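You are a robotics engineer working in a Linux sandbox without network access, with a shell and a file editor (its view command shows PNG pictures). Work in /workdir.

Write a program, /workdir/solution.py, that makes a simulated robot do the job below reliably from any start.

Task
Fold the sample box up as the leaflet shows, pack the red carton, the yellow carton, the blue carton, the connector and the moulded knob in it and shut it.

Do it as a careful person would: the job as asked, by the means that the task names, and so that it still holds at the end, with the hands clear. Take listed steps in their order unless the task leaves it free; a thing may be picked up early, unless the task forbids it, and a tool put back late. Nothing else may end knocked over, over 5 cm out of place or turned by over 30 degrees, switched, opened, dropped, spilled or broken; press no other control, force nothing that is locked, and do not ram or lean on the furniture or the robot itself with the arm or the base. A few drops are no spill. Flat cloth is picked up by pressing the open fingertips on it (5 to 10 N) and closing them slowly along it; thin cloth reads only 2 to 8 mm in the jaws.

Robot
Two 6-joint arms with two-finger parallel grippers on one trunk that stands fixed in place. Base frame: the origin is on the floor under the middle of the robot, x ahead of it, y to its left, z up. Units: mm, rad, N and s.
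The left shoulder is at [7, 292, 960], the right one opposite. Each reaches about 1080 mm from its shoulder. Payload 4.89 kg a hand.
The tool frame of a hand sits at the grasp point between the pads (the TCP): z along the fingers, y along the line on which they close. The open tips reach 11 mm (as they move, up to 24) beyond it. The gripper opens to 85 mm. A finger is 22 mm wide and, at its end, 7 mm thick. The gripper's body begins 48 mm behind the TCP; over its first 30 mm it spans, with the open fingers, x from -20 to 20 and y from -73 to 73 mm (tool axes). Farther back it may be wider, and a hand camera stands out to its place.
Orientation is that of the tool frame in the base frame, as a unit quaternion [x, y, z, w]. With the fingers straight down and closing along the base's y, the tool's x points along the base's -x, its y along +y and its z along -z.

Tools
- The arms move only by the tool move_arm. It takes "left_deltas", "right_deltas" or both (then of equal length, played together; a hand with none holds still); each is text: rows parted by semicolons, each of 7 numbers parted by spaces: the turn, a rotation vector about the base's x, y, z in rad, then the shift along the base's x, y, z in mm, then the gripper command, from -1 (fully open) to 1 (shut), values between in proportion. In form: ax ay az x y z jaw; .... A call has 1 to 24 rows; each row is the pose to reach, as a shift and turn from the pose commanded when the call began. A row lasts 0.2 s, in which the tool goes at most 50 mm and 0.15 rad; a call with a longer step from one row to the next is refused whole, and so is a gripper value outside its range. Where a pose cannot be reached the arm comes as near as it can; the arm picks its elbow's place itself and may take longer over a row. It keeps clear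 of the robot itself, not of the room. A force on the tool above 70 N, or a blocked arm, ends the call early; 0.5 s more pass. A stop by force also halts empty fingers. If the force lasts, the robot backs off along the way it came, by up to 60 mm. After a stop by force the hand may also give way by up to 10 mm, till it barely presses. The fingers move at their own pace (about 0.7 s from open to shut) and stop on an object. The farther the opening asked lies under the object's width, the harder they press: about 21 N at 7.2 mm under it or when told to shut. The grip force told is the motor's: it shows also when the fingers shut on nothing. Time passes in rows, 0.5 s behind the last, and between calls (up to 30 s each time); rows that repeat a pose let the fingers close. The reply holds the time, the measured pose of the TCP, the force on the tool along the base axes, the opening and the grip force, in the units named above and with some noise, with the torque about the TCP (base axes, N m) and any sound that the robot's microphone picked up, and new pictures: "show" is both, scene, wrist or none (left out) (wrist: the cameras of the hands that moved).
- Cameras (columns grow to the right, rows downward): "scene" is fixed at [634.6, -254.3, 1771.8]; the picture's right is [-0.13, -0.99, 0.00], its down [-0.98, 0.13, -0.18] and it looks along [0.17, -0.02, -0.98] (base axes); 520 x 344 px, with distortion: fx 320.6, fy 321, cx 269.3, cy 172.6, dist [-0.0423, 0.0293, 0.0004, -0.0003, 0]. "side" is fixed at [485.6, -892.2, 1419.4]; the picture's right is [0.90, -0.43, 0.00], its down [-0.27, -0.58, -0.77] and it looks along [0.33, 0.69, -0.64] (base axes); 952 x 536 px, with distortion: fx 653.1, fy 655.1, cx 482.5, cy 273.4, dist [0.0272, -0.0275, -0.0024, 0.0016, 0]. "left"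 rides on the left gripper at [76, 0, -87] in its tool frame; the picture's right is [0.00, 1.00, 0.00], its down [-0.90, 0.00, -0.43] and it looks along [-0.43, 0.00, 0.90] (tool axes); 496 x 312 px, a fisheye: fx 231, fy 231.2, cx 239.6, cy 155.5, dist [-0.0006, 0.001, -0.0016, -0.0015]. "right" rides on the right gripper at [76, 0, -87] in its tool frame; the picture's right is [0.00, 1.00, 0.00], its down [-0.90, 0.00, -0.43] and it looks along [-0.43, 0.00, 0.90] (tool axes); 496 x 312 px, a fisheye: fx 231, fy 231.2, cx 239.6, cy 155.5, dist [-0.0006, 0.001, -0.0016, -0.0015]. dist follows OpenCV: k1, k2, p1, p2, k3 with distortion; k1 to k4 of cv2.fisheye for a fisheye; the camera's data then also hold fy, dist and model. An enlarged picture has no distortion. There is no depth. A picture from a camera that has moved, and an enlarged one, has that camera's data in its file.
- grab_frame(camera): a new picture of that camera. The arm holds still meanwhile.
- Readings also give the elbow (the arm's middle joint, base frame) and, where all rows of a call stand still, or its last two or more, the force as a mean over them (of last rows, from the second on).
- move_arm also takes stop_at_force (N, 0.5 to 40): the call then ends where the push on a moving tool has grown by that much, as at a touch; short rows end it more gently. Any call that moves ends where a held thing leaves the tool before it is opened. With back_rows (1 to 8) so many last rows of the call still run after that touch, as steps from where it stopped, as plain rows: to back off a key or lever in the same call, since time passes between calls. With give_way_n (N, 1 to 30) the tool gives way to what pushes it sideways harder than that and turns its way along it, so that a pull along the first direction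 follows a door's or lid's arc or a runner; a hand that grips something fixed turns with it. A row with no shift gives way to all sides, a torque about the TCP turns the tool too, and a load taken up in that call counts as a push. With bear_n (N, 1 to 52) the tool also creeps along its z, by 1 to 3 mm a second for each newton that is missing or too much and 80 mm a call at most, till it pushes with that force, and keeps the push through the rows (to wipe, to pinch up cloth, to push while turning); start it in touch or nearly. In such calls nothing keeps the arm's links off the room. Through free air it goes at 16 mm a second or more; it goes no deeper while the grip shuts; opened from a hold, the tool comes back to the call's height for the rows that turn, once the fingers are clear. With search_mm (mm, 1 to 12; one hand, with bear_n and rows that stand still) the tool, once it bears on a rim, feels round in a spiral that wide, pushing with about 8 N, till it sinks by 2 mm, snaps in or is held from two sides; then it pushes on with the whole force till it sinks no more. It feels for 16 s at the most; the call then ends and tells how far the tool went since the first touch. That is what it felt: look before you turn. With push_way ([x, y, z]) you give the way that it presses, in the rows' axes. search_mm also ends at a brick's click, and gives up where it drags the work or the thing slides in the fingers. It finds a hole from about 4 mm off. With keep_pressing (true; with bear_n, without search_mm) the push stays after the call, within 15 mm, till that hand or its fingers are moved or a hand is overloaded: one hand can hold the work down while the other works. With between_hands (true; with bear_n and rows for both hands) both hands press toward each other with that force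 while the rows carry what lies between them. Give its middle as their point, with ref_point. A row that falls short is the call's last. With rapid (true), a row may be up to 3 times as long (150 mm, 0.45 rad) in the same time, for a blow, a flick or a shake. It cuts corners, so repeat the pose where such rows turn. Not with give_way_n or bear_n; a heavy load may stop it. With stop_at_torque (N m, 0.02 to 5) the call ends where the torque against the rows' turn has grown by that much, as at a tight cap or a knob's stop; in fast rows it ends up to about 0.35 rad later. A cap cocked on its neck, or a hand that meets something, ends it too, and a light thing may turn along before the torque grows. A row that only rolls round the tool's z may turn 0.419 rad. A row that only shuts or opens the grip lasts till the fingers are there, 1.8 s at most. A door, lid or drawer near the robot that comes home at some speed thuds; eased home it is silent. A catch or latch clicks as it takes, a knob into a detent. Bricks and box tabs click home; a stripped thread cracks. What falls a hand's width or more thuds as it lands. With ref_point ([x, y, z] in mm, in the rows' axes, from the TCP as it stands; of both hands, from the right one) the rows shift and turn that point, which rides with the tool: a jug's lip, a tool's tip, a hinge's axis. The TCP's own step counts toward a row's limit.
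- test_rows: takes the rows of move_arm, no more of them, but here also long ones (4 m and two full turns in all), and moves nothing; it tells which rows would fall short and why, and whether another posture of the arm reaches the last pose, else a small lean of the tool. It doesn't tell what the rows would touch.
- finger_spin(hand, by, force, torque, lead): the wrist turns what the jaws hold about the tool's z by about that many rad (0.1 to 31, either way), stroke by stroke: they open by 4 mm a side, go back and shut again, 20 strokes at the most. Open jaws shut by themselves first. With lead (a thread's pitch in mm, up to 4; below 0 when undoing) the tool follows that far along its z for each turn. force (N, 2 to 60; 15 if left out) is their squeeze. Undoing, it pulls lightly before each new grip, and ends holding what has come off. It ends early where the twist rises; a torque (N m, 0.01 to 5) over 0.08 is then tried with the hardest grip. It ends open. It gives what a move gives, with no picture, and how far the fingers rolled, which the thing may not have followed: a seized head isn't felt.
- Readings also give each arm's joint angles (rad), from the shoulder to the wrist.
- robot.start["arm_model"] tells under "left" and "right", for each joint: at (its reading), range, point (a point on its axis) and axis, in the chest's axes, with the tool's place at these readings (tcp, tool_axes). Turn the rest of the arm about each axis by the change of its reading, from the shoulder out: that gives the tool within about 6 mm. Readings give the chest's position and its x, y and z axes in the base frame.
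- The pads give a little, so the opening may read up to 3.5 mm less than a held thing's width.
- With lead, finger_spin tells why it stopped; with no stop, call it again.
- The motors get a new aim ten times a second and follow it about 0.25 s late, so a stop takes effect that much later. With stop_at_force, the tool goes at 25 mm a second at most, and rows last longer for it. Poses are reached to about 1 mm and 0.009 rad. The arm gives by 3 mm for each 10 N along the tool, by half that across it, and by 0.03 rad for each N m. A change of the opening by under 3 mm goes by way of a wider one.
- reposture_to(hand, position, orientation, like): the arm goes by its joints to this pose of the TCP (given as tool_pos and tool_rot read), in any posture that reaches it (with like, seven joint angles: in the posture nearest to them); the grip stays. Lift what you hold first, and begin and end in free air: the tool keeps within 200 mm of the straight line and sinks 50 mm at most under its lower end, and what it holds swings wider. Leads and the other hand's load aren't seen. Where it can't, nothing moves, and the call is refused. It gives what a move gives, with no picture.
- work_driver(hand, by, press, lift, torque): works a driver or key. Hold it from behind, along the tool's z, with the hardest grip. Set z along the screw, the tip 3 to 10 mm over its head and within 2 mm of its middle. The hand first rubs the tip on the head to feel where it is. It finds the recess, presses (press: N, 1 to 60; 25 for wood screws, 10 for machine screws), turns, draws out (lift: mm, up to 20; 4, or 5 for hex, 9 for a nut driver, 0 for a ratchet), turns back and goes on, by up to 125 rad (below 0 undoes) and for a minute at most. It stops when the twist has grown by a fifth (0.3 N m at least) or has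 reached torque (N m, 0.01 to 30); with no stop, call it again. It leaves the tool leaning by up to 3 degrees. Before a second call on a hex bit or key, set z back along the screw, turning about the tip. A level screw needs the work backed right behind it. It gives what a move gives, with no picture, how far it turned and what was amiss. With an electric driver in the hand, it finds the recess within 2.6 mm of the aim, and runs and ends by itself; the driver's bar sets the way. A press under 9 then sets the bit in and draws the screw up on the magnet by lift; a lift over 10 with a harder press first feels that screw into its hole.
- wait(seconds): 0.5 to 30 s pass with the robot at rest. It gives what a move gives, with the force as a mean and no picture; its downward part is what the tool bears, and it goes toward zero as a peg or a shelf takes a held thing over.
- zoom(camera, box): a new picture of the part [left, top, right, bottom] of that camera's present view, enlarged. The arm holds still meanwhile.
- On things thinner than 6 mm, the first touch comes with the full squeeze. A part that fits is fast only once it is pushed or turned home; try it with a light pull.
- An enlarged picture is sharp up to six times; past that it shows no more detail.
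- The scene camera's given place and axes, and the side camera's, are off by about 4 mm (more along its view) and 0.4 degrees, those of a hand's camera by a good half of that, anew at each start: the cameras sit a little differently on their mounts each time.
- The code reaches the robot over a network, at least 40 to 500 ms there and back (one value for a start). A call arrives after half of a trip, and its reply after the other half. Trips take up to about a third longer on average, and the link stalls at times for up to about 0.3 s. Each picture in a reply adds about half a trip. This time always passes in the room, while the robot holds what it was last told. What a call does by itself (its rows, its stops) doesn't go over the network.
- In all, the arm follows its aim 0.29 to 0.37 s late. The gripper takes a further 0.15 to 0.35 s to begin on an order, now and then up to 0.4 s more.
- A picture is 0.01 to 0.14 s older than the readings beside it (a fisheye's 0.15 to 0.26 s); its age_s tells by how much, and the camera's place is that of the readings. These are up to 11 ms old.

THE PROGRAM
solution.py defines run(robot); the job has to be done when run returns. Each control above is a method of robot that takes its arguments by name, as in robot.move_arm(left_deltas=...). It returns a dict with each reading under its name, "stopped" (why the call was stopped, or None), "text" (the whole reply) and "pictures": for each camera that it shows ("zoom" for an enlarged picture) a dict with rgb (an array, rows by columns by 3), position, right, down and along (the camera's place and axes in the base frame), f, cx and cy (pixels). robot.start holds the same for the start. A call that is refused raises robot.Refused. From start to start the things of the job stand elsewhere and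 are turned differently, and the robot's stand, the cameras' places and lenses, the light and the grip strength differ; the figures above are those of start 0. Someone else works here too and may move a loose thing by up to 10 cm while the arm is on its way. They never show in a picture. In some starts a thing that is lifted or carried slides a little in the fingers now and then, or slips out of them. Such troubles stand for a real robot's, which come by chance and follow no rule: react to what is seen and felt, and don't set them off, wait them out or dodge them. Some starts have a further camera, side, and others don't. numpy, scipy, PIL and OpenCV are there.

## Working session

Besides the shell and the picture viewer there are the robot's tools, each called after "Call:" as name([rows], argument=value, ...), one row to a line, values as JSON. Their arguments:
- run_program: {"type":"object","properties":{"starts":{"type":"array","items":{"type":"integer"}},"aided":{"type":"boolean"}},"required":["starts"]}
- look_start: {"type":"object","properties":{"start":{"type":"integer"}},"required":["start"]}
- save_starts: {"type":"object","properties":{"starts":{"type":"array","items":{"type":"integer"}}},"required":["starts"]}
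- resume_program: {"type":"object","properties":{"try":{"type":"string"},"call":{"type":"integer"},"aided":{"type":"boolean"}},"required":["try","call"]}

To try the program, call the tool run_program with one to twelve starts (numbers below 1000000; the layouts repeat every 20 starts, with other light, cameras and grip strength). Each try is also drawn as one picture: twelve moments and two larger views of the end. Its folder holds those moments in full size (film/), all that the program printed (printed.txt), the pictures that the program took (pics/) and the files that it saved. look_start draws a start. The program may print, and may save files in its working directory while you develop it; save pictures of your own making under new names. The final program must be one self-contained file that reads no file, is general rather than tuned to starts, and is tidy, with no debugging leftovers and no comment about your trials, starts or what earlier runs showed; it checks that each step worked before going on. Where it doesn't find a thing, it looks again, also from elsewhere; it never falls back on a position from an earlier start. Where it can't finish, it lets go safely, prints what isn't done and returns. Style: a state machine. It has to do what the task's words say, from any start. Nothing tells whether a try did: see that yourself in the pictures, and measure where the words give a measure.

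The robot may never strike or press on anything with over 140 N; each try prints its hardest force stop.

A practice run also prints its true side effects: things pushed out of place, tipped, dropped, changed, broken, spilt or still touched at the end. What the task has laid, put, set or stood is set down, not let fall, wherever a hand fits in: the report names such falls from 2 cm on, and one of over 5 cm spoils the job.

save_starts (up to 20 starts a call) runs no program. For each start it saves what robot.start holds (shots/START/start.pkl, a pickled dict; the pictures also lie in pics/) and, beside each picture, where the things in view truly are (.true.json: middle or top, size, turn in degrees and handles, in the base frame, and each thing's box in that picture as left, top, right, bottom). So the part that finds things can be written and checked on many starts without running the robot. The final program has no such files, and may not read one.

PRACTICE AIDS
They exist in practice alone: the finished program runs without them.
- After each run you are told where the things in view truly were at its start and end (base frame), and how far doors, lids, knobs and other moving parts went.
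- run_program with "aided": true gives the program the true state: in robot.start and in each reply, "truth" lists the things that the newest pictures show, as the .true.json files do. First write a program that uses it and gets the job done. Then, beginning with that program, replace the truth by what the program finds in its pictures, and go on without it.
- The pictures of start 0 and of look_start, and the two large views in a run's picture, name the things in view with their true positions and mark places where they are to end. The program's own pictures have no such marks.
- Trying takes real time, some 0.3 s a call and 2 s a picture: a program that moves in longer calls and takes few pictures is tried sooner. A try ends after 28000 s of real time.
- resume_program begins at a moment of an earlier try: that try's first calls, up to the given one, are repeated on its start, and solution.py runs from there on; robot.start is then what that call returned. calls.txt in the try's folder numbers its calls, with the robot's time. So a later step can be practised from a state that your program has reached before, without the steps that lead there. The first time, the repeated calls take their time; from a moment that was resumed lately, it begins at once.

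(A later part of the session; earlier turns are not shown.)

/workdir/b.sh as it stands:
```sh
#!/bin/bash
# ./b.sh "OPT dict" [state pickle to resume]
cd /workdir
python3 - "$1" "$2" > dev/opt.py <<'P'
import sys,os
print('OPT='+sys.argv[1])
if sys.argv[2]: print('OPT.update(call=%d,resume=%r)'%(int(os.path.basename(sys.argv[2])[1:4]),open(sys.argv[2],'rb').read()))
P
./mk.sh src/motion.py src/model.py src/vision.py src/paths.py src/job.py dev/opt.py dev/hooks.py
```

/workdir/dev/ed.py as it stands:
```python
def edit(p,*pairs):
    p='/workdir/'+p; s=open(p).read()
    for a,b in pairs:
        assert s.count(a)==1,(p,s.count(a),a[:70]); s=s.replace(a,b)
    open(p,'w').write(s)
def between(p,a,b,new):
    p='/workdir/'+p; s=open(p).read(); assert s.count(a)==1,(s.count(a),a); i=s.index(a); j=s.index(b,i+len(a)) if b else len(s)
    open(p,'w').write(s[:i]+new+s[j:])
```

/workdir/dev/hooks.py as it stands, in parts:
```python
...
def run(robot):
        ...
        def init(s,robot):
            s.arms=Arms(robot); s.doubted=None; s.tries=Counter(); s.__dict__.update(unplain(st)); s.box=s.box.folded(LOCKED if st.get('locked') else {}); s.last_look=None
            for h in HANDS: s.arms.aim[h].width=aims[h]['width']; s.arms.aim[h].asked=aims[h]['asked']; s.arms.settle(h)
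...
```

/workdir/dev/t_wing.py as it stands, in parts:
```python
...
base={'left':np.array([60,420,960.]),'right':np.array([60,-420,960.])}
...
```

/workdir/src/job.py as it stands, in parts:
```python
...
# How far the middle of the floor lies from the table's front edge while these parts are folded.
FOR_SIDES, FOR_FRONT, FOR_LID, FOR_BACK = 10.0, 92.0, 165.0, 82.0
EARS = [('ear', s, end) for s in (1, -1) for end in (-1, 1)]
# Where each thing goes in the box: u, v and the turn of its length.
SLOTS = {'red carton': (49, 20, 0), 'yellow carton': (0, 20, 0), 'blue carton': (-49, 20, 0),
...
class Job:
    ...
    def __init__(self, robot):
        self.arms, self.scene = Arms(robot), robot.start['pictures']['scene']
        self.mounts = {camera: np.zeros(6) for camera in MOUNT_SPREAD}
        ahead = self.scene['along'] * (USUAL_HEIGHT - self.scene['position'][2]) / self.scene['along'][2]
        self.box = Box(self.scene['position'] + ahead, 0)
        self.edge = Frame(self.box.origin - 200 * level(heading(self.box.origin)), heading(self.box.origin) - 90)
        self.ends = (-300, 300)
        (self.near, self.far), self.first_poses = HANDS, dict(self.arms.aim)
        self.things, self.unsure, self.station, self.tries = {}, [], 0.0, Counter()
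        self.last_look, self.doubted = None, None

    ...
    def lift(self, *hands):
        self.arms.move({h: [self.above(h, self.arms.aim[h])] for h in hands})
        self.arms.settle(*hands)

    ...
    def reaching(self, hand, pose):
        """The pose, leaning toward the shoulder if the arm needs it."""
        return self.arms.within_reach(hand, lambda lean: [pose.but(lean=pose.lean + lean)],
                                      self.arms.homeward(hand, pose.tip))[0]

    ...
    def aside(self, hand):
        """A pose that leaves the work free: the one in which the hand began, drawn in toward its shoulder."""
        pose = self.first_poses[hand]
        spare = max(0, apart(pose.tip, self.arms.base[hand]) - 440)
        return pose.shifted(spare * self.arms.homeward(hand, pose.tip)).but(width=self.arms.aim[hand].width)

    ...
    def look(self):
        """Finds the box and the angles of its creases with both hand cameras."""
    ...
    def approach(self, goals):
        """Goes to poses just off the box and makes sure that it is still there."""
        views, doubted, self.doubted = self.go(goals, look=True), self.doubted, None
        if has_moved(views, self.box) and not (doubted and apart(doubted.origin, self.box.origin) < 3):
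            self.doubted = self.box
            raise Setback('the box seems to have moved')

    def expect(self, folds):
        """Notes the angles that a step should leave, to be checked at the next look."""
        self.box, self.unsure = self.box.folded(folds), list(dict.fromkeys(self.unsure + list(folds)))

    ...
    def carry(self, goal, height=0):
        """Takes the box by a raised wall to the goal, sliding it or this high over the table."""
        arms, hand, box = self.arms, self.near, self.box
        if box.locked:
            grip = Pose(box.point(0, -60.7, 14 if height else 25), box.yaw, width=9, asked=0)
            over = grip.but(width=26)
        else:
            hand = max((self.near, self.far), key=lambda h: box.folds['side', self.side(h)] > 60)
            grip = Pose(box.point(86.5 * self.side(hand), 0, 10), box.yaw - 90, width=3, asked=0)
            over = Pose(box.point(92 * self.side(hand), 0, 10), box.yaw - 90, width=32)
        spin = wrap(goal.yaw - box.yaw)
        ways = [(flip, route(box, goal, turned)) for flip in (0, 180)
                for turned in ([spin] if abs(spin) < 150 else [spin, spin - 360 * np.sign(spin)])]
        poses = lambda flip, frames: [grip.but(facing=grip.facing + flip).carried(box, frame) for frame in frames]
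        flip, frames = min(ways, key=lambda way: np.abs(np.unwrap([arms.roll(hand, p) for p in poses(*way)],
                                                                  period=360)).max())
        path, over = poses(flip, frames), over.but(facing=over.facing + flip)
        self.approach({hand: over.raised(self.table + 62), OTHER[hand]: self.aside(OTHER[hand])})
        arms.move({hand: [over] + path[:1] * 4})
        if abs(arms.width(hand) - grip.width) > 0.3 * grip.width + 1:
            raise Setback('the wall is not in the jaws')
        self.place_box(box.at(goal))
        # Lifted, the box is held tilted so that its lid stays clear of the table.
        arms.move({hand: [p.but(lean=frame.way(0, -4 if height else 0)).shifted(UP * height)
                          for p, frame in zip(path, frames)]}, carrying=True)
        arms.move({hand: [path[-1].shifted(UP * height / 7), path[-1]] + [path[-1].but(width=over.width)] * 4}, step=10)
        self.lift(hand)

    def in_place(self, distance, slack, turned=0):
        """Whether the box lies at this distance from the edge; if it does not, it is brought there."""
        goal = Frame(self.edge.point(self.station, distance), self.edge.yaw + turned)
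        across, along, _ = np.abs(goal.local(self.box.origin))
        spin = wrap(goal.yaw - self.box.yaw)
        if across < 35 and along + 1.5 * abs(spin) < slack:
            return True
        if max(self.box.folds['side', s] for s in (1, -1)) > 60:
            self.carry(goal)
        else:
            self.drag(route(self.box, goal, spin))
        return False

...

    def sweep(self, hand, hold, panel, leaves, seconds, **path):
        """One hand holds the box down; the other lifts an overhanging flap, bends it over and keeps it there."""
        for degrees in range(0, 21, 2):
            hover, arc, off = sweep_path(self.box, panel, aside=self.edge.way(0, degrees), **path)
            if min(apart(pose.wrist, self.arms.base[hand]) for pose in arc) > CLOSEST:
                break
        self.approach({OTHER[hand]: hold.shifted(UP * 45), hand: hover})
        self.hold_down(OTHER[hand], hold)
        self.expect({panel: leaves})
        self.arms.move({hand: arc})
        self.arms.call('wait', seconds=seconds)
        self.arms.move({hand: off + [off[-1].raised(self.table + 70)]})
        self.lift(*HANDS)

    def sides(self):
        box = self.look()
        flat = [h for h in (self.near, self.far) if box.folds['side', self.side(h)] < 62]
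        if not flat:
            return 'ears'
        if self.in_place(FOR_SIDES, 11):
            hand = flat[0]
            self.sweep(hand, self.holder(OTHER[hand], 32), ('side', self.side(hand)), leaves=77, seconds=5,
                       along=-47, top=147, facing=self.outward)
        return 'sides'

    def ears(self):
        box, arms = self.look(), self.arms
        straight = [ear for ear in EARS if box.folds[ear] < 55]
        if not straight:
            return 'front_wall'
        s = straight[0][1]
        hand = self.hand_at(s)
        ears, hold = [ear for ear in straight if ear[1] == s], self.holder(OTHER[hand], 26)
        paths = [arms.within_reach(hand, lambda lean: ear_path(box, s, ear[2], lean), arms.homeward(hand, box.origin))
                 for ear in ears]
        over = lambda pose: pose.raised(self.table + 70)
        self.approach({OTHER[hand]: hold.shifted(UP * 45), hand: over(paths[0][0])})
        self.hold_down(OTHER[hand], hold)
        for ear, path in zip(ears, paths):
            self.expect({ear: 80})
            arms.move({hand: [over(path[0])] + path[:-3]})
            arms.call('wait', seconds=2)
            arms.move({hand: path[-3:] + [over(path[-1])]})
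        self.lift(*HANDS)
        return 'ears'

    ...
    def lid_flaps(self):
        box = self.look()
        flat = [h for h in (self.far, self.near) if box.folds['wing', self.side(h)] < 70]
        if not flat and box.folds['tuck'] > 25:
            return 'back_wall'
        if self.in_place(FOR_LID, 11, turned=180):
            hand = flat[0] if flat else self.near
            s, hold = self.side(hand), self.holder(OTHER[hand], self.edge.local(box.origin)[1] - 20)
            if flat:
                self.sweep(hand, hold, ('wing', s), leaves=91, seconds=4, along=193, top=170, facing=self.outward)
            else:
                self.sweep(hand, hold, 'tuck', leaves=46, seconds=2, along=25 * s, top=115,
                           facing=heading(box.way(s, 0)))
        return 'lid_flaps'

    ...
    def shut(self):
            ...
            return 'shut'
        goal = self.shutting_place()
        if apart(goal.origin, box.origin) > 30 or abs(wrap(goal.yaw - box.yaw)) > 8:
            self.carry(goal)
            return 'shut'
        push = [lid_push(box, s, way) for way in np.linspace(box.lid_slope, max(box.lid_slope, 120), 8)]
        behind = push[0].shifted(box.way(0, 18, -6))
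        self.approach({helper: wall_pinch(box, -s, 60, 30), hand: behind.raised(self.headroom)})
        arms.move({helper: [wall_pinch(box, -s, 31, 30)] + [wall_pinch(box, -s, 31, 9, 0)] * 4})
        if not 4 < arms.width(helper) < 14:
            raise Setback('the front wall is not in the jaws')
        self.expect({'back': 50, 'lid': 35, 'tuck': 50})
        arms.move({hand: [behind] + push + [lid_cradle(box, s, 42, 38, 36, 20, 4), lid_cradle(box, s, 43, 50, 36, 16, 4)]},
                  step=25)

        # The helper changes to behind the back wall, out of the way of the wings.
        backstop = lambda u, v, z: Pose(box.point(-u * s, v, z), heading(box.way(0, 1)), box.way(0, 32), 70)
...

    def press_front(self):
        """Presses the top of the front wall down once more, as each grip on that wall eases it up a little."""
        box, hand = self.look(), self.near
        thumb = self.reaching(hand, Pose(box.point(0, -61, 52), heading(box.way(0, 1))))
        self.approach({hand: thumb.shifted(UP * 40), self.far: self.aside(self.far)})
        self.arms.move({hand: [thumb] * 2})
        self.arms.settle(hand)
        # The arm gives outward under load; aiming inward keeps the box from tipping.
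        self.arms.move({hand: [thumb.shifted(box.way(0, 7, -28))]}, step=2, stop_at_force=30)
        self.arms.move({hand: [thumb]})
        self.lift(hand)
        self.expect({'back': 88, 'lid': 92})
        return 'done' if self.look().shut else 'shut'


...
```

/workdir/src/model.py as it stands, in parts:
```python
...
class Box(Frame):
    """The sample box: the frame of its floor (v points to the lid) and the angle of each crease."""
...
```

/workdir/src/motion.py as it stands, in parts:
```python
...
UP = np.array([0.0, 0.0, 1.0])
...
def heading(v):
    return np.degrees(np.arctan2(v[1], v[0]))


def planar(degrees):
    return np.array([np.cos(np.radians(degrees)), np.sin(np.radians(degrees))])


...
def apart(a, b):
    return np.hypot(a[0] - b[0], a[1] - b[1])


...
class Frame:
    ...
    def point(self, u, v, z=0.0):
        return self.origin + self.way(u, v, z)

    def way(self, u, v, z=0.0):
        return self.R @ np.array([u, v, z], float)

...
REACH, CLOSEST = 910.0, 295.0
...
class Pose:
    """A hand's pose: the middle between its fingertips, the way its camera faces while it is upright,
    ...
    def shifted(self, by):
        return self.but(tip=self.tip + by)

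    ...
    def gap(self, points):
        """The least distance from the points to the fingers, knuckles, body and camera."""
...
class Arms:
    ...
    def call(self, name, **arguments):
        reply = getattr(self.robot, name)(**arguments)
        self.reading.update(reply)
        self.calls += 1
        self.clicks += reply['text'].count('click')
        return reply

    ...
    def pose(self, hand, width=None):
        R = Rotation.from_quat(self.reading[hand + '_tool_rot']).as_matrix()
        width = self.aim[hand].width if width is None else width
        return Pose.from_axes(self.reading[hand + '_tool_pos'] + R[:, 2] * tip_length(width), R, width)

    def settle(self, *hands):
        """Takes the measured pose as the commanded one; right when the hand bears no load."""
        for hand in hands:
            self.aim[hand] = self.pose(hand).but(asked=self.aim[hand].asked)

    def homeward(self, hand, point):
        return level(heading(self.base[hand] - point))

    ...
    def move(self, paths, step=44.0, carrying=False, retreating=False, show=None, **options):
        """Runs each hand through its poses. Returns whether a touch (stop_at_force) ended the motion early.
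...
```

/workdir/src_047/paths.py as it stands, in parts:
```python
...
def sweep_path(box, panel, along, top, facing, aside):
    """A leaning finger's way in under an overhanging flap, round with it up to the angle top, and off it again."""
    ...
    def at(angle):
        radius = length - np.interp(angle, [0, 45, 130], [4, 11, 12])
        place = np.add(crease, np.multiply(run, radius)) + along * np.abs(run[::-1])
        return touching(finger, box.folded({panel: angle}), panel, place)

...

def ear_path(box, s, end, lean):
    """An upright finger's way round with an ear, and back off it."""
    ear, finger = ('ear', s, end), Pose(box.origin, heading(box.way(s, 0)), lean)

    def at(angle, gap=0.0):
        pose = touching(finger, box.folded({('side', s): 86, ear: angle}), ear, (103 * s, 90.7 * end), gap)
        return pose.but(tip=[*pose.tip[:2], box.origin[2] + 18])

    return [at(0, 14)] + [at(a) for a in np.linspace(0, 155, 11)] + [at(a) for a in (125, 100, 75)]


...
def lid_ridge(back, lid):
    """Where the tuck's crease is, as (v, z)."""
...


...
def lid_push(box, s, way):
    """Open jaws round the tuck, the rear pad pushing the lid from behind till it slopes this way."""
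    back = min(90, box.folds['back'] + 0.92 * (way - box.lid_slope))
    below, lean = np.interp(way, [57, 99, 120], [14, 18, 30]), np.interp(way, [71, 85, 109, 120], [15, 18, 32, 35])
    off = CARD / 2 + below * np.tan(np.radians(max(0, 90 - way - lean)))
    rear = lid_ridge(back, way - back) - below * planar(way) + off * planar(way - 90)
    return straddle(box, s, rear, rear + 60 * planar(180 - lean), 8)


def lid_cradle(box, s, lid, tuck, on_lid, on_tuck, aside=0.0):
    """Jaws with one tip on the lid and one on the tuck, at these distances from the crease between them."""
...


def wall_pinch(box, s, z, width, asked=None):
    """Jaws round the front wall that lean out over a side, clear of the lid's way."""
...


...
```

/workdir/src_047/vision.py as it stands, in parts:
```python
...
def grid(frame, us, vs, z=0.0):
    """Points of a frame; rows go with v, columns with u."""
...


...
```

```bash
cd /workdir && cat > /tmp/e1.py <<'E'
exec(open('/workdir/dev/ed.py').read())
edit('src/paths.py',
('''def ear_path(box, s, end, lean):
    """An upright finger's way round with an ear, and back off it."""''','''def ear_path(box, s, end, top, lean):
    """An upright finger's way round with an ear up to the angle top, and back off it."""'''),
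('''[at(a) for a in np.linspace(0, 155, 11)] + [at(a) for a in (125, 100, 75)]''','''[at(a) for a in np.linspace(0, top, 12)] + [at(top - a) for a in (30, 55, 80)]'''),
('''np.interp(way, [71, 85, 109, 120], [15, 18, 32, 35])''','''np.interp(way, [71, 85, 109, 120], [15, 18, 34, 42])'''),
('''rear + 60 * planar(180 - lean), 8)''','''rear + np.interp(way, [95, 110], [60, 68]) * planar(180 - lean), 8)'''))
edit('src/job.py',
('''10.0, 92.0, 165.0, 82.0
EARS = [('ear', s, end) for s in (1, -1) for end in (-1, 1)]
''','''10.0, 92.0, 160.0, 82.0
EARS = [('ear', s, end) for s in (1, -1) for end in (-1, 1)]
# For the front ears and the back ones: how far they are bent, for how many seconds, and what they spring back to.
# A back ear that stands out would jam the back wall.
EAR_BENDS = {-1: (155, 2, 80), 1: (170, 4, 88)}
'''),
('''ear_path(box, s, ear[2], lean), arms.homeward(hand, box.origin))
                 for ear in ears]''','''ear_path(box, s, end, EAR_BENDS[end][0], lean),
                                   arms.homeward(hand, box.origin)) for _, _, end in ears]'''),
('''            self.expect({ear: 80})
            arms.move({hand: [over(path[0])] + path[:-3]})
            arms.call('wait', seconds=2)''','''            _, seconds, leaves = EAR_BENDS[ear[2]]
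            self.expect({ear: leaves})
            arms.move({hand: [over(path[0])] + path[:-3]})
            arms.call('wait', seconds=seconds)'''),
('''along + 1.5 * abs(spin) < slack''','''along + 2 * abs(spin) < slack'''),
('''    def sweep(self, hand, hold, panel, leaves, seconds, **path):
        """One hand holds the box down; the other lifts an overhanging flap, bends it over and keeps it there."""
        for degrees in range(0, 21, 2):
            hover, arc, off = sweep_path(self.box, panel, aside=self.edge.way(0, degrees), **path)
            if min(apart(pose.wrist, self.arms.base[hand]) for pose in arc) > CLOSEST:
                break
''','''    def plan_sweep(self, hand, panel, alongs, **path):
        """A way round with a flap that keeps the wrist off its shoulder and the fingers off the table's edge."""
        rim = grid(self.edge, np.arange(*self.ends, 4.0), [0, 8, 16]).reshape(-1, 3)
        for along in alongs:
            for degrees in range(0, 21, 2):
                hover, arc, off = sweep_path(self.box, panel, along, aside=self.edge.way(0, degrees), **path)
                if min(apart(pose.wrist, self.arms.base[hand]) for pose in arc) > CLOSEST:
                    break
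            if min(pose.gap(rim) for pose in arc) > 8:
                break
        return hover, arc, off

    def sweep(self, hand, hold, panel, leaves, seconds, **path):
        """One hand holds the box down; the other lifts an overhanging flap, bends it over and keeps it there."""
        hover, arc, off = self.plan_sweep(hand, panel, **path)
'''),
('along=-47, top=147','alongs=(-47, -51, -55), top=147'),
('''seconds=4, along=193, top=170, facing=self.outward)''','''seconds=4, alongs=(193, 197, 201, 205), top=170,
                           facing=self.outward)'''),
('along=25 * s, top=115','alongs=[25 * s], top=115'),
('''        self.last_look, self.doubted = None, None''','''        self.last_look, self.doubted, self.pinches = None, None, 0'''),
('''        arms, hand, box = self.arms, self.near, self.box
        if box.locked:
''','''        arms, hand, box = self.arms, self.near, self.box
        if self.pinches > 4:
            return self.press_wall()
        if box.locked:
'''),
('''        arms.move({hand: [over] + path[:1] * 4})
''','''        self.pinches += box.locked
        arms.move({hand: [over] + path[:1] * 4})
'''),
('''        arms.move({helper: [wall_pinch(box, -s, 31, 30)] +''','''        self.pinches += 1
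        arms.move({helper: [wall_pinch(box, -s, 31, 30)] +'''),
('''    def in_place(self, distance''','''    def press_wall(self):
        """Presses the top of the locked front wall down, as each grip on that wall eases it up a little."""
        box, hand = self.box, self.near
        thumb = self.reaching(hand, Pose(box.point(0, -61, 52), heading(box.way(0, 1))))
        self.approach({hand: thumb.shifted(UP * 40), self.far: self.aside(self.far)})
        self.arms.move({hand: [thumb] * 2})
        self.arms.settle(hand)
        # The arm gives outward under load; aiming inward keeps the box from tipping.
        self.arms.move({hand: [thumb.shifted(box.way(0, 7, -28))]}, step=2, stop_at_force=30)
        self.pinches = 0
        self.arms.move({hand: [thumb]})
        self.lift(hand)

    def in_place(self, distance'''))
between('src/job.py','    def press_front(self):','        self.expect({\'back\': 88, \'lid\': 92})','''    def press_front(self):
        self.look()
        self.press_wall()
''')
E
python3 /tmp/e1.py; cat dev/ed.py; grep -n -A8 "def press_front" src/job.py
cat > dev/t_push.py <<'E'
exec(open('/workdir/dev/t_wing.py').read().split("if __name__")[0])
B=Box((0,0,0),0,{'back':40})
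for tuck in (35,42,50,60):
    out=[]
    P=[(w,lid_push(B,1,w)) for w in np.linspace(40,120,8)]+[(132,lid_cradle(B,1,42,38,36,20,4))]
    for (w0,a),(w1,b) in zip(P[4:],P[5:]):
        for k in (0.25,0.5,0.75,1):
            w=w0+(w1-w0)*k; p=Pose(a.tip+(b.tip-a.tip)*k,a.facing,a.lean+(b.lean-a.lean)*k,a.width+(b.width-a.width)*k)
            back=min(90,40+0.92*(w-40)); tip=lid_ridge(back,w-back)+33*planar(w+tuck)
            l=(np.array([0,*tip])-p.tip)@p.R
            out.append('%.0f:(%.0f,%.0f)'%(w,p.width/2-abs(l[1]),-l[2]))
    print(tuck,' '.join(out))
E
python3 dev/t_push.py
```

```text
def edit(p,*pairs):
    p='/workdir/'+p; s=open(p).read()
    for a,b in pairs:
        assert s.count(a)==1,(p,s.count(a),a[:70]); s=s.replace(a,b)
    open(p,'w').write(s)
def between(p,a,b,new):
    p='/workdir/'+p; s=open(p).read(); assert s.count(a)==1,(s.count(a),a); i=s.index(a); j=s.index(b,i+len(a)) if b else len(s)
    open(p,'w').write(s[:i]+new+s[j:])
705:    def press_front(self):
706-        self.look()
707-        self.press_wall()
708-        self.expect({'back': 88, 'lid': 92})
709-        return 'done' if self.look().shut else 'shut'
710-
711-
712-STEPS = {'find': 'finding the blank', 'calibrate': 'measuring the blank', 'make_room': 'bringing the blank to the edge',
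713-         'sides': 'raising the sides', 'ears': 'turning the ears in', 'front_wall': 'locking the front wall',
35 89:(26,33) 91:(23,31) 94:(20,27) 97:(20,25) 100:(18,22) 103:(16,19) 106:(15,16) 109:(15,13) 111:(12,9) 114:(10,5) 117:(8,1) 120:(7,-3) 123:(2,-4) 126:(-3,-5) 129:(-8,-5) 132:(-12,-6)
42 89:(24,30) 91:(21,27) 94:(19,24) 97:(18,21) 100:(17,18) 103:(16,16) 106:(15,12) 109:(15,9) 111:(12,5) 114:(11,1) 117:(9,-3) 120:(9,-7) 123:(4,-8) 126:(-1,-9) 129:(-6,-9) 132:(-10,-10)
50 89:(22,26) 91:(19,23) 94:(17,19) 97:(17,16) 100:(16,14) 103:(16,11) 106:(15,8) 109:(16,5) 111:(14,1) 114:(12,-3) 117:(11,-7) 120:(11,-11) 123:(6,-12) 126:(1,-13) 129:(-3,-13) 132:(-8,-13)
60 89:(20,20) 91:(18,17) 94:(17,14) 97:(17,11) 100:(17,8) 103:(16,5) 106:(17,2) 109:(17,-1) 111:(16,-4) 114:(15,-8) 117:(14,-12) 120:(14,-16) 123:(9,-16) 126:(5,-17) 129:(0,-17) 132:(-4,-18)
```

```bash
cd /workdir && sed -i 's/s.doubted=None; s.tries=Counter();/s.doubted=None; s.pinches=0; s.tries=Counter();/' dev/hooks.py
./b.sh "dict(setbacks=8)"
```

```text
(no output)
```

Call:
run_program(starts=[300,301,302,303,304,305,306,307,309,310,311,317], aided=true)

```text
start 300: the program ran to its end; ended at 691 s after 245 calls; force stops 0; side effects: none; picture: runs/055_start300/film.png
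truly, at the start (base frame, mm): sample box middle [735.0, -281.0, 741.0], turned -48.0 degrees; red carton middle [840.0, -471.0, 748.0], turned -70.0 degrees; sample box inside top [736.0, -279.0, 743.0], turned -48.0 degrees; yellow carton middle [671.0, -488.0, 748.0], turned -176.0 degrees; blue carton middle [934.0, -547.0, 748.0], turned 10.0 degrees; connector middle [775.0, 39.0, 748.0], turned 12.0 degrees; moulded knob middle [749.0, -26.0, 748.0], turned -133.0 degrees; sample box inner wall middle [637.0, -369.0, 741.0], turned to 0.0 degrees (shut 90.0, open 0.0); sample box right front ear middle [742.0, -418.0, 741.0], turned to -0.0 degrees (shut 90.0, open 0.0); sample box wall top middle [654.0, -353.0, 741.0], turned to -0.0 degrees (shut 90.0, open 0.0); sample box left back ear middle [726.0, -145.0, 741.0], turned to 0.0 degrees (shut 90.0, open 0.0); sample box front wall middle [672.0, -337.0, 741.0], turned to -0.0 degrees (shut 90.0, open 0.0); sample box left side middle [663.0, -201.0, 741.0], turned to 0.0 degrees (shut 90.0, open 0.0); sample box left lid wing middle [794.0, -97.0, 741.0], turned to 0.0 degrees (shut 90.0, open 0.0)
truly, at the end (base frame, mm): sample box middle [757.0, -172.0, 741.0], turned 89.0 degrees; red carton middle [738.0, -125.0, 751.0], turned 89.0 degrees; sample box inside top [755.0, -172.0, 743.0], turned 89.0 degrees; yellow carton middle [738.0, -173.0, 751.0], turned -91.0 degrees; blue carton middle [737.0, -222.0, 751.0], turned 90.0 degrees; connector middle [780.0, -143.0, 751.0], turned 89.0 degrees; moulded knob middle [777.0, -212.0, 751.0], turned -163.0 degrees; sample box left lid wing middle [751.0, -254.0, 766.0], turned to 90.0 degrees (shut 90.0, open 0.0); sample box right lid wing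 middle [753.0, -89.0, 766.0], turned to 89.2 degrees (shut 90.0, open 0.0); sample box left side middle [756.0, -258.0, 762.0], turned to 89.5 degrees (shut 90.0, open 0.0); sample box right side middle [758.0, -85.0, 762.0], turned to 89.5 degrees (shut 90.0, open 0.0); sample box right back ear middle [696.0, -108.0, 762.0], turned to 89.3 degrees (shut 90.0, open 0.0); sample box left back ear middle [695.0, -234.0, 762.0], turned to 89.3 degrees (shut 90.0, open 0.0); sample box lid middle [750.0, -172.0, 781.0], turned to 94.4 degrees (shut 90.0, open 0.0); sample box left front ear middle [817.0, -233.0, 762.0], turned to 89.5 degrees (shut 90.0, open 0.0); sample box right front ear middle [818.0, -111.0, 762.0], turned to 89.5 degrees (shut 90.0, open 0.0)
truly, parts that move: sample box inner wall turns from 90 (shut) to 0 (open) degrees: 0 at the start, 0 to 122.9 on the way, 90.8 at the end; sample box right front ear turns from 90 (shut) to 0 (open) degrees: -0 at the start, -7.7 to 139.3 on the way, 89.5 at the end; sample box wall top turns from 90 (shut) to 0 (open) degrees: -0 at the start, -0 to 89.8 on the way, 89.8 at the end; sample box left back ear turns from 90 (shut) to 0 (open) degrees: 0 at the start, -7.4 to 159.4 on the way, 89.3 at the end; sample box front wall turns from 90 (shut) to 0 (open) degrees: -0 at the start, -0.1 to 91.5 on the way, 89.3 at the end; sample box left side turns from 90 (shut) to 0 (open) degrees: 0 at the start, -0.1 to 137.9 on the way, 89.5 at the end; sample box left lid wing turns from 90 (shut) to 0 (open) degrees: 0 at the start, 0 to 156 on the way, 90 at the end; sample box back wall turns from 90 (shut) to 0 (open) degrees: -0 at the start, -0.2 to 90.6 on the way, 87 at the end
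Trouble in turning the tray round: stopped in row 8 (right hand): the held thing left the tool; the commanded pose is now the measured one
The box is folded, packed and shut.

start 301: the program ran to its end; ended at 762 s after 243 calls; force stops 0; side effects: none; picture: runs/055_start301/film.png
truly, at the start (base frame, mm): sample box middle [752.0, -161.0, 741.0], turned -74.0 degrees; red carton middle [791.0, -348.0, 748.0], turned -130.0 degrees; sample box inside top [754.0, -160.0, 743.0], turned -74.0 degrees; yellow carton middle [705.0, -369.0, 748.0], turned -92.0 degrees; blue carton middle [871.0, -476.0, 748.0], turned -33.0 degrees; connector middle [639.0, 0.0, 748.0], turned -76.0 degrees; moulded knob middle [836.0, 57.0, 748.0], turned 107.0 degrees; sample box left front ear middle [639.0, -82.0, 741.0], turned to -0.0 degrees (shut 90.0, open 0.0); sample box left side middle [722.0, -58.0, 741.0], turned to 0.0 degrees (shut 90.0, open 0.0); sample box right front ear middle [699.0, -287.0, 741.0], turned to -0.0 degrees (shut 90.0, open 0.0); sample box inner wall middle [625.0, -197.0, 741.0], turned to 0.0 degrees (shut 90.0, open 0.0); sample box wall top middle [648.0, -191.0, 741.0], turned to -0.0 degrees (shut 90.0, open 0.0); sample box front wall middle [671.0, -184.0, 741.0], turned to -0.0 degrees (shut 90.0, open 0.0); sample box left back ear middle [803.0, -35.0, 741.0], turned to 0.0 degrees (shut 90.0, open 0.0); sample box right side middle [782.0, -264.0, 741.0], turned to 0.0 degrees (shut 90.0, open 0.0); black thumb nut middle [812.0, 314.0, 754.0], turned -180.0 degrees
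truly, at the end (base frame, mm): sample box middle [760.0, -169.0, 741.0], turned 89.0 degrees; red carton middle [740.0, -122.0, 751.0], turned -91.0 degrees; sample box inside top [758.0, -169.0, 743.0], turned 89.0 degrees; yellow carton middle [737.0, -171.0, 751.0], turned -91.0 degrees; blue carton middle [740.0, -223.0, 751.0], turned 89.0 degrees; connector middle [785.0, -139.0, 751.0], turned -91.0 degrees; moulded knob middle [782.0, -209.0, 751.0], turned 78.0 degrees; sample box right lid wing middle [756.0, -86.0, 765.0], turned to 88.4 degrees (shut 90.0, open 0.0); sample box left lid wing middle [754.0, -250.0, 765.0], turned to 93.1 degrees (shut 90.0, open 0.0); sample box left side middle [759.0, -255.0, 762.0], turned to 89.6 degrees (shut 90.0, open 0.0); sample box right side middle [762.0, -82.0, 762.0], turned to 89.6 degrees (shut 90.0, open 0.0); sample box right back ear middle [700.0, -105.0, 762.0], turned to 89.4 degrees (shut 90.0, open 0.0); sample box left back ear middle [698.0, -231.0, 762.0], turned to 89.3 degrees (shut 90.0, open 0.0); sample box lid middle [753.0, -169.0, 780.0], turned to 95.2 degrees (shut 90.0, open 0.0); sample box left front ear middle [820.0, -231.0, 762.0], turned to 89.5 degrees (shut 90.0, open 0.0); sample box right front ear middle [822.0, -109.0, 762.0], turned to 89.5 degrees (shut 90.0, open 0.0)
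truly, parts that move: sample box left front ear turns from 90 (shut) to 0 (open) degrees: -0 at the start, -7.9 to 142.6 on the way, 89.5 at the end; sample box left side turns from 90 (shut) to 0 (open) degrees: 0 at the start, -0.1 to 138.1 on the way, 89.6 at the end; sample box right front ear turns from 90 (shut) to 0 (open) degrees: -0 at the start, -10.2 to 139.5 on the way, 89.5 at the end; sample box inner wall turns from 90 (shut) to 0 (open) degrees: 0 at the start, 0 to 107.2 on the way, 89.4 at the end; sample box wall top turns from 90 (shut) to 0 (open) degrees: -0 at the start, -0 to 91.3 on the way, 91.3 at the end; sample box front wall turns from 90 (shut) to 0 (open) degrees: -0 at the start, -0.3 to 90.6 on the way, 89.4 at the end; sample box left back ear turns from 90 (shut) to 0 (open) degrees: 0 at the start, -7.9 to 161.6 on the way, 89.3 at the end; sample box right side turns from 90 (shut) to 0 (open) degrees: 0 at the start, -0.1 to 139.2 on the way, 89.6 at the end
Trouble in packing the things: stopped in row 15 (right hand): the held thing left the tool; the commanded pose is now the measured one
The box is folded, packed and shut.

start 302: the program ran to its end; ended at 789 s after 255 calls; force stops 0; side effects: none; picture: runs/055_start302/film.png
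truly, at the start (base frame, mm): sample box middle [653.0, 363.0, 741.0], turned -25.0 degrees; red carton middle [876.0, 150.0, 748.0], turned -112.0 degrees; sample box inside top [654.0, 365.0, 743.0], turned -25.0 degrees; yellow carton middle [916.0, 305.0, 748.0], turned -161.0 degrees; blue carton middle [834.0, 339.0, 748.0], turned 31.0 degrees; connector middle [505.0, 520.0, 748.0], turned -82.0 degrees; moulded knob middle [565.0, 614.0, 748.0], turned 91.0 degrees; sample box inner wall middle [598.0, 244.0, 741.0], turned to -0.0 degrees (shut 90.0, open 0.0); sample box left side middle [556.0, 409.0, 741.0], turned to 0.0 degrees (shut 90.0, open 0.0); sample box left back ear middle [592.0, 485.0, 741.0], turned to 0.0 degrees (shut 90.0, open 0.0); sample box wall top middle [608.0, 265.0, 741.0], turned to -0.0 degrees (shut 90.0, open 0.0); sample box left front ear middle [520.0, 330.0, 741.0], turned to -0.0 degrees (shut 90.0, open 0.0); sample box front wall middle [618.0, 287.0, 741.0], turned to -0.0 degrees (shut 90.0, open 0.0); sample box left lid wing middle [636.0, 556.0, 741.0], turned to 0.0 degrees (shut 90.0, open 0.0); sample box right front ear middle [714.0, 240.0, 741.0], turned to -0.0 degrees (shut 90.0, open 0.0); spacer sleeve middle [423.0, 797.0, 756.0], turned -45.0 degrees
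truly, at the end (base frame, mm): sample box middle [645.0, 326.0, 741.0], turned 101.0 degrees; red carton middle [634.0, 274.0, 751.0], turned 101.0 degrees; sample box inside top [643.0, 326.0, 743.0], turned 101.0 degrees; yellow carton middle [625.0, 323.0, 751.0], turned 101.0 degrees; blue carton middle [616.0, 370.0, 751.0], turned -79.0 degrees; connector middle [672.0, 302.0, 751.0], turned 101.0 degrees; moulded knob middle [660.0, 370.0, 751.0], turned 72.0 degrees; sample box left lid wing middle [655.0, 245.0, 766.0], turned to 88.7 degrees (shut 90.0, open 0.0); sample box right back ear middle [573.0, 377.0, 762.0], turned to 89.3 degrees (shut 90.0, open 0.0); sample box left side middle [661.0, 241.0, 762.0], turned to 89.4 degrees (shut 90.0, open 0.0); sample box left front ear middle [716.0, 278.0, 762.0], turned to 89.5 degrees (shut 90.0, open 0.0); sample box back wall middle [581.0, 314.0, 762.0], turned to 87.0 degrees (shut 90.0, open 0.0); sample box lid middle [638.0, 325.0, 781.0], turned to 94.6 degrees (shut 90.0, open 0.0); sample box right lid wing middle [625.0, 406.0, 766.0], turned to 89.7 degrees (shut 90.0, open 0.0); sample box wall top middle [705.0, 338.0, 783.0], turned to 88.9 degrees (shut 90.0, open 0.0); sample box right side middle [629.0, 412.0, 762.0], turned to 89.4 degrees (shut 90.0, open 0.0)
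truly, parts that move: sample box inner wall turns from 90 (shut) to 0 (open) degrees: -0 at the start, -0 to 124.3 on the way, 91.7 at the end; sample box left side turns from 90 (shut) to 0 (open) degrees: 0 at the start, -0.1 to 138 on the way, 89.4 at the end; sample box left back ear turns from 90 (shut) to 0 (open) degrees: 0 at the start, -7.7 to 160.4 on the way, 89.3 at the end; sample box wall top turns from 90 (shut) to 0 (open) degrees: -0 at the start, -0 to 89.3 on the way, 88.9 at the end; sample box left front ear turns from 90 (shut) to 0 (open) degrees: -0 at the start, -7.7 to 141.5 on the way, 89.5 at the end; sample box front wall turns from 90 (shut) to 0 (open) degrees: -0 at the start, -0.1 to 91.7 on the way, 89.3 at the end; sample box left lid wing turns from 90 (shut) to 0 (open) degrees: 0 at the start, 0 to 153.4 on the way, 88.7 at the end; sample box right front ear turns from 90 (shut) to 0 (open) degrees: -0 at the start, -7.2 to 140.5 on the way, 89.5 at the end
Trouble in packing the things: stopped in row 8 (left hand): the held thing left the tool; the commanded pose is now the measured one
Trouble in packing the things: the yellow carton has moved
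The box is folded, packed and shut.

start 303: the program ran to its end; ended at 699 s after 242 calls; force stops 0; side effects: none; picture: runs/055_start303/film.png
truly, at the start (base frame, mm): sample box middle [717.0, -214.0, 741.0], turned -106.0 degrees; red carton middle [642.0, -416.0, 748.0], turned -159.0 degrees; sample box inside top [719.0, -215.0, 743.0], turned -106.0 degrees; yellow carton middle [781.0, -428.0, 748.0], turned 6.0 degrees; blue carton middle [956.0, -425.0, 748.0], turned -113.0 degrees; connector middle [716.0, 45.0, 748.0], turned -91.0 degrees; moulded knob middle [855.0, 23.0, 748.0], turned -172.0 degrees; sample box right front ear middle [605.0, -294.0, 741.0], turned to -0.0 degrees (shut 90.0, open 0.0); sample box right side middle [689.0, -318.0, 741.0], turned to 0.0 degrees (shut 90.0, open 0.0); sample box left front ear middle [663.0, -88.0, 741.0], turned to -0.0 degrees (shut 90.0, open 0.0); sample box right back ear middle [770.0, -340.0, 741.0], turned to 0.0 degrees (shut 90.0, open 0.0); sample box front wall middle [636.0, -191.0, 741.0], turned to -0.0 degrees (shut 90.0, open 0.0); sample box wall top middle [613.0, -185.0, 741.0], turned to -0.0 degrees (shut 90.0, open 0.0); sample box inner wall middle [590.0, -179.0, 741.0], turned to -0.0 degrees (shut 90.0, open 0.0); sample box left side middle [746.0, -111.0, 741.0], turned to 0.0 degrees (shut 90.0, open 0.0); sample box right lid wing middle [852.0, -353.0, 741.0], turned to 0.0 degrees (shut 90.0, open 0.0)
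truly, at the end (base frame, mm): sample box middle [763.0, -171.0, 741.0], turned 89.0 degrees; red carton middle [742.0, -120.0, 751.0], turned -93.0 degrees; sample box inside top [761.0, -171.0, 743.0], turned 89.0 degrees; yellow carton middle [744.0, -175.0, 751.0], turned 90.0 degrees; blue carton middle [744.0, -224.0, 751.0], turned -91.0 degrees; connector middle [787.0, -145.0, 751.0], turned -91.0 degrees; moulded knob middle [786.0, -210.0, 751.0], turned 157.0 degrees; sample box left lid wing middle [757.0, -253.0, 767.0], turned to 89.4 degrees (shut 90.0, open 0.0); sample box right lid wing middle [759.0, -88.0, 767.0], turned to 88.7 degrees (shut 90.0, open 0.0); sample box left side middle [762.0, -258.0, 762.0], turned to 89.3 degrees (shut 90.0, open 0.0); sample box right side middle [764.0, -84.0, 762.0], turned to 89.3 degrees (shut 90.0, open 0.0); sample box left back ear middle [701.0, -234.0, 762.0], turned to 89.3 degrees (shut 90.0, open 0.0); sample box right back ear middle [702.0, -107.0, 762.0], turned to 89.3 degrees (shut 90.0, open 0.0); sample box lid middle [756.0, -171.0, 782.0], turned to 93.4 degrees (shut 90.0, open 0.0); sample box left front ear middle [823.0, -232.0, 762.0], turned to 89.5 degrees (shut 90.0, open 0.0); sample box right front ear middle [824.0, -110.0, 762.0], turned to 89.5 degrees (shut 90.0, open 0.0)
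truly, parts that move: sample box right front ear turns from 90 (shut) to 0 (open) degrees: -0 at the start, -9.1 to 140.7 on the way, 89.5 at the end; sample box right side turns from 90 (shut) to 0 (open) degrees: 0 at the start, 0 to 138.7 on the way, 89.3 at the end; sample box left front ear turns from 90 (shut) to 0 (open) degrees: -0 at the start, -2.3 to 144.2 on the way, 89.5 at the end; sample box right back ear turns from 90 (shut) to 0 (open) degrees: 0 at the start, -9.1 to 156.8 on the way, 89.3 at the end; sample box front wall turns from 90 (shut) to 0 (open) degrees: -0 at the start, -0.1 to 91.6 on the way, 89.3 at the end; sample box wall top turns from 90 (shut) to 0 (open) degrees: -0 at the start, -0 to 90.7 on the way, 90.7 at the end; sample box inner wall turns from 90 (shut) to 0 (open) degrees: -0 at the start, -0 to 110.5 on the way, 89.8 at the end; sample box left side turns from 90 (shut) to 0 (open) degrees: 0 at the start, -0.2 to 135.4 on the way, 89.3 at the end
The box is folded, packed and shut.

start 304: the program ran to its end; ended at 642 s after 230 calls; force stops 0; side effects: none; picture: runs/055_start304/film.png
truly, at the start (base frame, mm): sample box middle [773.0, -259.0, 741.0], turned -107.0 degrees; red carton middle [696.0, -574.0, 748.0], turned -166.0 degrees; sample box inside top [774.0, -260.0, 743.0], turned -107.0 degrees; yellow carton middle [949.0, -558.0, 748.0], turned 15.0 degrees; blue carton middle [838.0, -489.0, 748.0], turned 67.0 degrees; connector middle [886.0, -7.0, 748.0], turned -174.0 degrees; moulded knob middle [679.0, -46.0, 748.0], turned 88.0 degrees; sample box right front ear middle [658.0, -335.0, 741.0], turned to -0.0 degrees (shut 90.0, open 0.0); sample box right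 side middle [741.0, -361.0, 741.0], turned to 0.0 degrees (shut 90.0, open 0.0); sample box left front ear middle [722.0, -131.0, 741.0], turned to -0.0 degrees (shut 90.0, open 0.0); black thumb nut middle [812.0, 214.0, 754.0], turned -180.0 degrees; sample box inner wall middle [647.0, -219.0, 741.0], turned to 0.0 degrees (shut 90.0, open 0.0); sample box wall top middle [669.0, -226.0, 741.0], turned to -0.0 degrees (shut 90.0, open 0.0); sample box front wall middle [692.0, -234.0, 741.0], turned to -0.0 degrees (shut 90.0, open 0.0); spacer sleeve middle [863.0, 164.0, 756.0], turned -90.0 degrees; sample box right back ear middle [821.0, -386.0, 741.0], turned to 0.0 degrees (shut 90.0, open 0.0)
truly, at the end (base frame, mm): sample box middle [760.0, -170.0, 741.0], turned 90.0 degrees; red carton middle [740.0, -120.0, 751.0], turned -90.0 degrees; sample box inside top [758.0, -170.0, 743.0], turned 90.0 degrees; yellow carton middle [740.0, -171.0, 751.0], turned 90.0 degrees; blue carton middle [741.0, -220.0, 751.0], turned 90.0 degrees; connector middle [783.0, -142.0, 751.0], turned -90.0 degrees; moulded knob middle [784.0, -210.0, 751.0], turned 58.0 degrees; sample box left lid wing middle [754.0, -253.0, 766.0], turned to 89.7 degrees (shut 90.0, open 0.0); sample box right lid wing middle [755.0, -88.0, 766.0], turned to 87.3 degrees (shut 90.0, open 0.0); sample box left side middle [759.0, -257.0, 762.0], turned to 89.6 degrees (shut 90.0, open 0.0); sample box right side middle [760.0, -84.0, 762.0], turned to 89.6 degrees (shut 90.0, open 0.0); sample box left back ear middle [698.0, -234.0, 762.0], turned to 89.3 degrees (shut 90.0, open 0.0); sample box right back ear middle [699.0, -107.0, 762.0], turned to 89.3 degrees (shut 90.0, open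 0.0); sample box lid middle [753.0, -170.0, 781.0], turned to 94.5 degrees (shut 90.0, open 0.0); sample box left front ear middle [820.0, -232.0, 762.0], turned to 89.5 degrees (shut 90.0, open 0.0); sample box right front ear middle [821.0, -110.0, 762.0], turned to 89.5 degrees (shut 90.0, open 0.0)
truly, parts that move: sample box right front ear turns from 90 (shut) to 0 (open) degrees: -0 at the start, -11.2 to 138.4 on the way, 89.5 at the end; sample box right side turns from 90 (shut) to 0 (open) degrees: 0 at the start, 0 to 139.6 on the way, 89.6 at the end; sample box left front ear turns from 90 (shut) to 0 (open) degrees: -0 at the start, -0.5 to 143.7 on the way, 89.5 at the end; sample box inner wall turns from 90 (shut) to 0 (open) degrees: 0 at the start, 0 to 123.9 on the way, 90.5 at the end; sample box wall top turns from 90 (shut) to 0 (open) degrees: -0 at the start, -0 to 90.2 on the way, 90.2 at the end; sample box front wall turns from 90 (shut) to 0 (open) degrees: -0 at the start, -0.1 to 91.8 on the way, 89.3 at the end; sample box right back ear turns from 90 (shut) to 0 (open) degrees: 0 at the start, -11.2 to 156 on the way, 89.3 at the end; sample box back wall turns from 90 (shut) to 0 (open) degrees: -0 at the start, -0.2 to 90.6 on the way, 88.6 at the end
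The box is folded, packed and shut.

start 305: the program ran to its end; ended at 641 s after 238 calls; force stops 0; side effects: none; picture: runs/055_start305/film.png
truly, at the start (base frame, mm): sample box middle [744.0, -167.0, 741.0], turned -65.0 degrees; red carton middle [837.0, -485.0, 748.0], turned 11.0 degrees; sample box inside top [746.0, -166.0, 743.0], turned -65.0 degrees; yellow carton middle [968.0, -483.0, 748.0], turned -162.0 degrees; blue carton middle [689.0, -434.0, 748.0], turned -20.0 degrees; connector middle [722.0, 80.0, 748.0], turned 4.0 degrees; moulded knob middle [682.0, 29.0, 748.0], turned -99.0 degrees; sample box right front ear middle [710.0, -300.0, 741.0], turned to -0.0 degrees (shut 90.0, open 0.0); sample box right side middle [789.0, -265.0, 741.0], turned to 0.0 degrees (shut 90.0, open 0.0); sample box inner wall middle [624.0, -222.0, 741.0], turned to 0.0 degrees (shut 90.0, open 0.0); sample box wall top middle [646.0, -212.0, 741.0], turned to -0.0 degrees (shut 90.0, open 0.0); sample box front wall middle [667.0, -202.0, 741.0], turned to -0.0 degrees (shut 90.0, open 0.0); sample box left side middle [700.0, -70.0, 741.0], turned to 0.0 degrees (shut 90.0, open 0.0); sample box left front ear middle [621.0, -106.0, 741.0], turned to -0.0 degrees (shut 90.0, open 0.0); sample box left back ear middle [776.0, -35.0, 741.0], turned to 0.0 degrees (shut 90.0, open 0.0); sample box right back ear middle [865.0, -229.0, 741.0], turned to 0.0 degrees (shut 90.0, open 0.0)
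truly, at the end (base frame, mm): sample box middle [759.0, -171.0, 741.0], turned 90.0 degrees; red carton middle [739.0, -122.0, 751.0], turned 87.0 degrees; sample box inside top [757.0, -171.0, 743.0], turned 90.0 degrees; yellow carton middle [737.0, -173.0, 751.0], turned -91.0 degrees; blue carton middle [739.0, -222.0, 751.0], turned 89.0 degrees; connector middle [783.0, -145.0, 751.0], turned 89.0 degrees; moulded knob middle [783.0, -212.0, 751.0], turned -130.0 degrees; sample box right lid wing middle [755.0, -88.0, 767.0], turned to 87.7 degrees (shut 90.0, open 0.0); sample box left lid wing middle [753.0, -253.0, 767.0], turned to 90.3 degrees (shut 90.0, open 0.0); sample box right side middle [759.0, -84.0, 762.0], turned to 89.3 degrees (shut 90.0, open 0.0); sample box left side middle [758.0, -258.0, 762.0], turned to 89.3 degrees (shut 90.0, open 0.0); sample box right back ear middle [698.0, -107.0, 762.0], turned to 89.3 degrees (shut 90.0, open 0.0); sample box left back ear middle [697.0, -234.0, 762.0], turned to 89.3 degrees (shut 90.0, open 0.0); sample box lid middle [752.0, -171.0, 782.0], turned to 93.7 degrees (shut 90.0, open 0.0); sample box right front ear middle [820.0, -110.0, 762.0], turned to 89.5 degrees (shut 90.0, open 0.0); sample box left front ear middle [819.0, -232.0, 762.0], turned to 89.5 degrees (shut 90.0, open 0.0)
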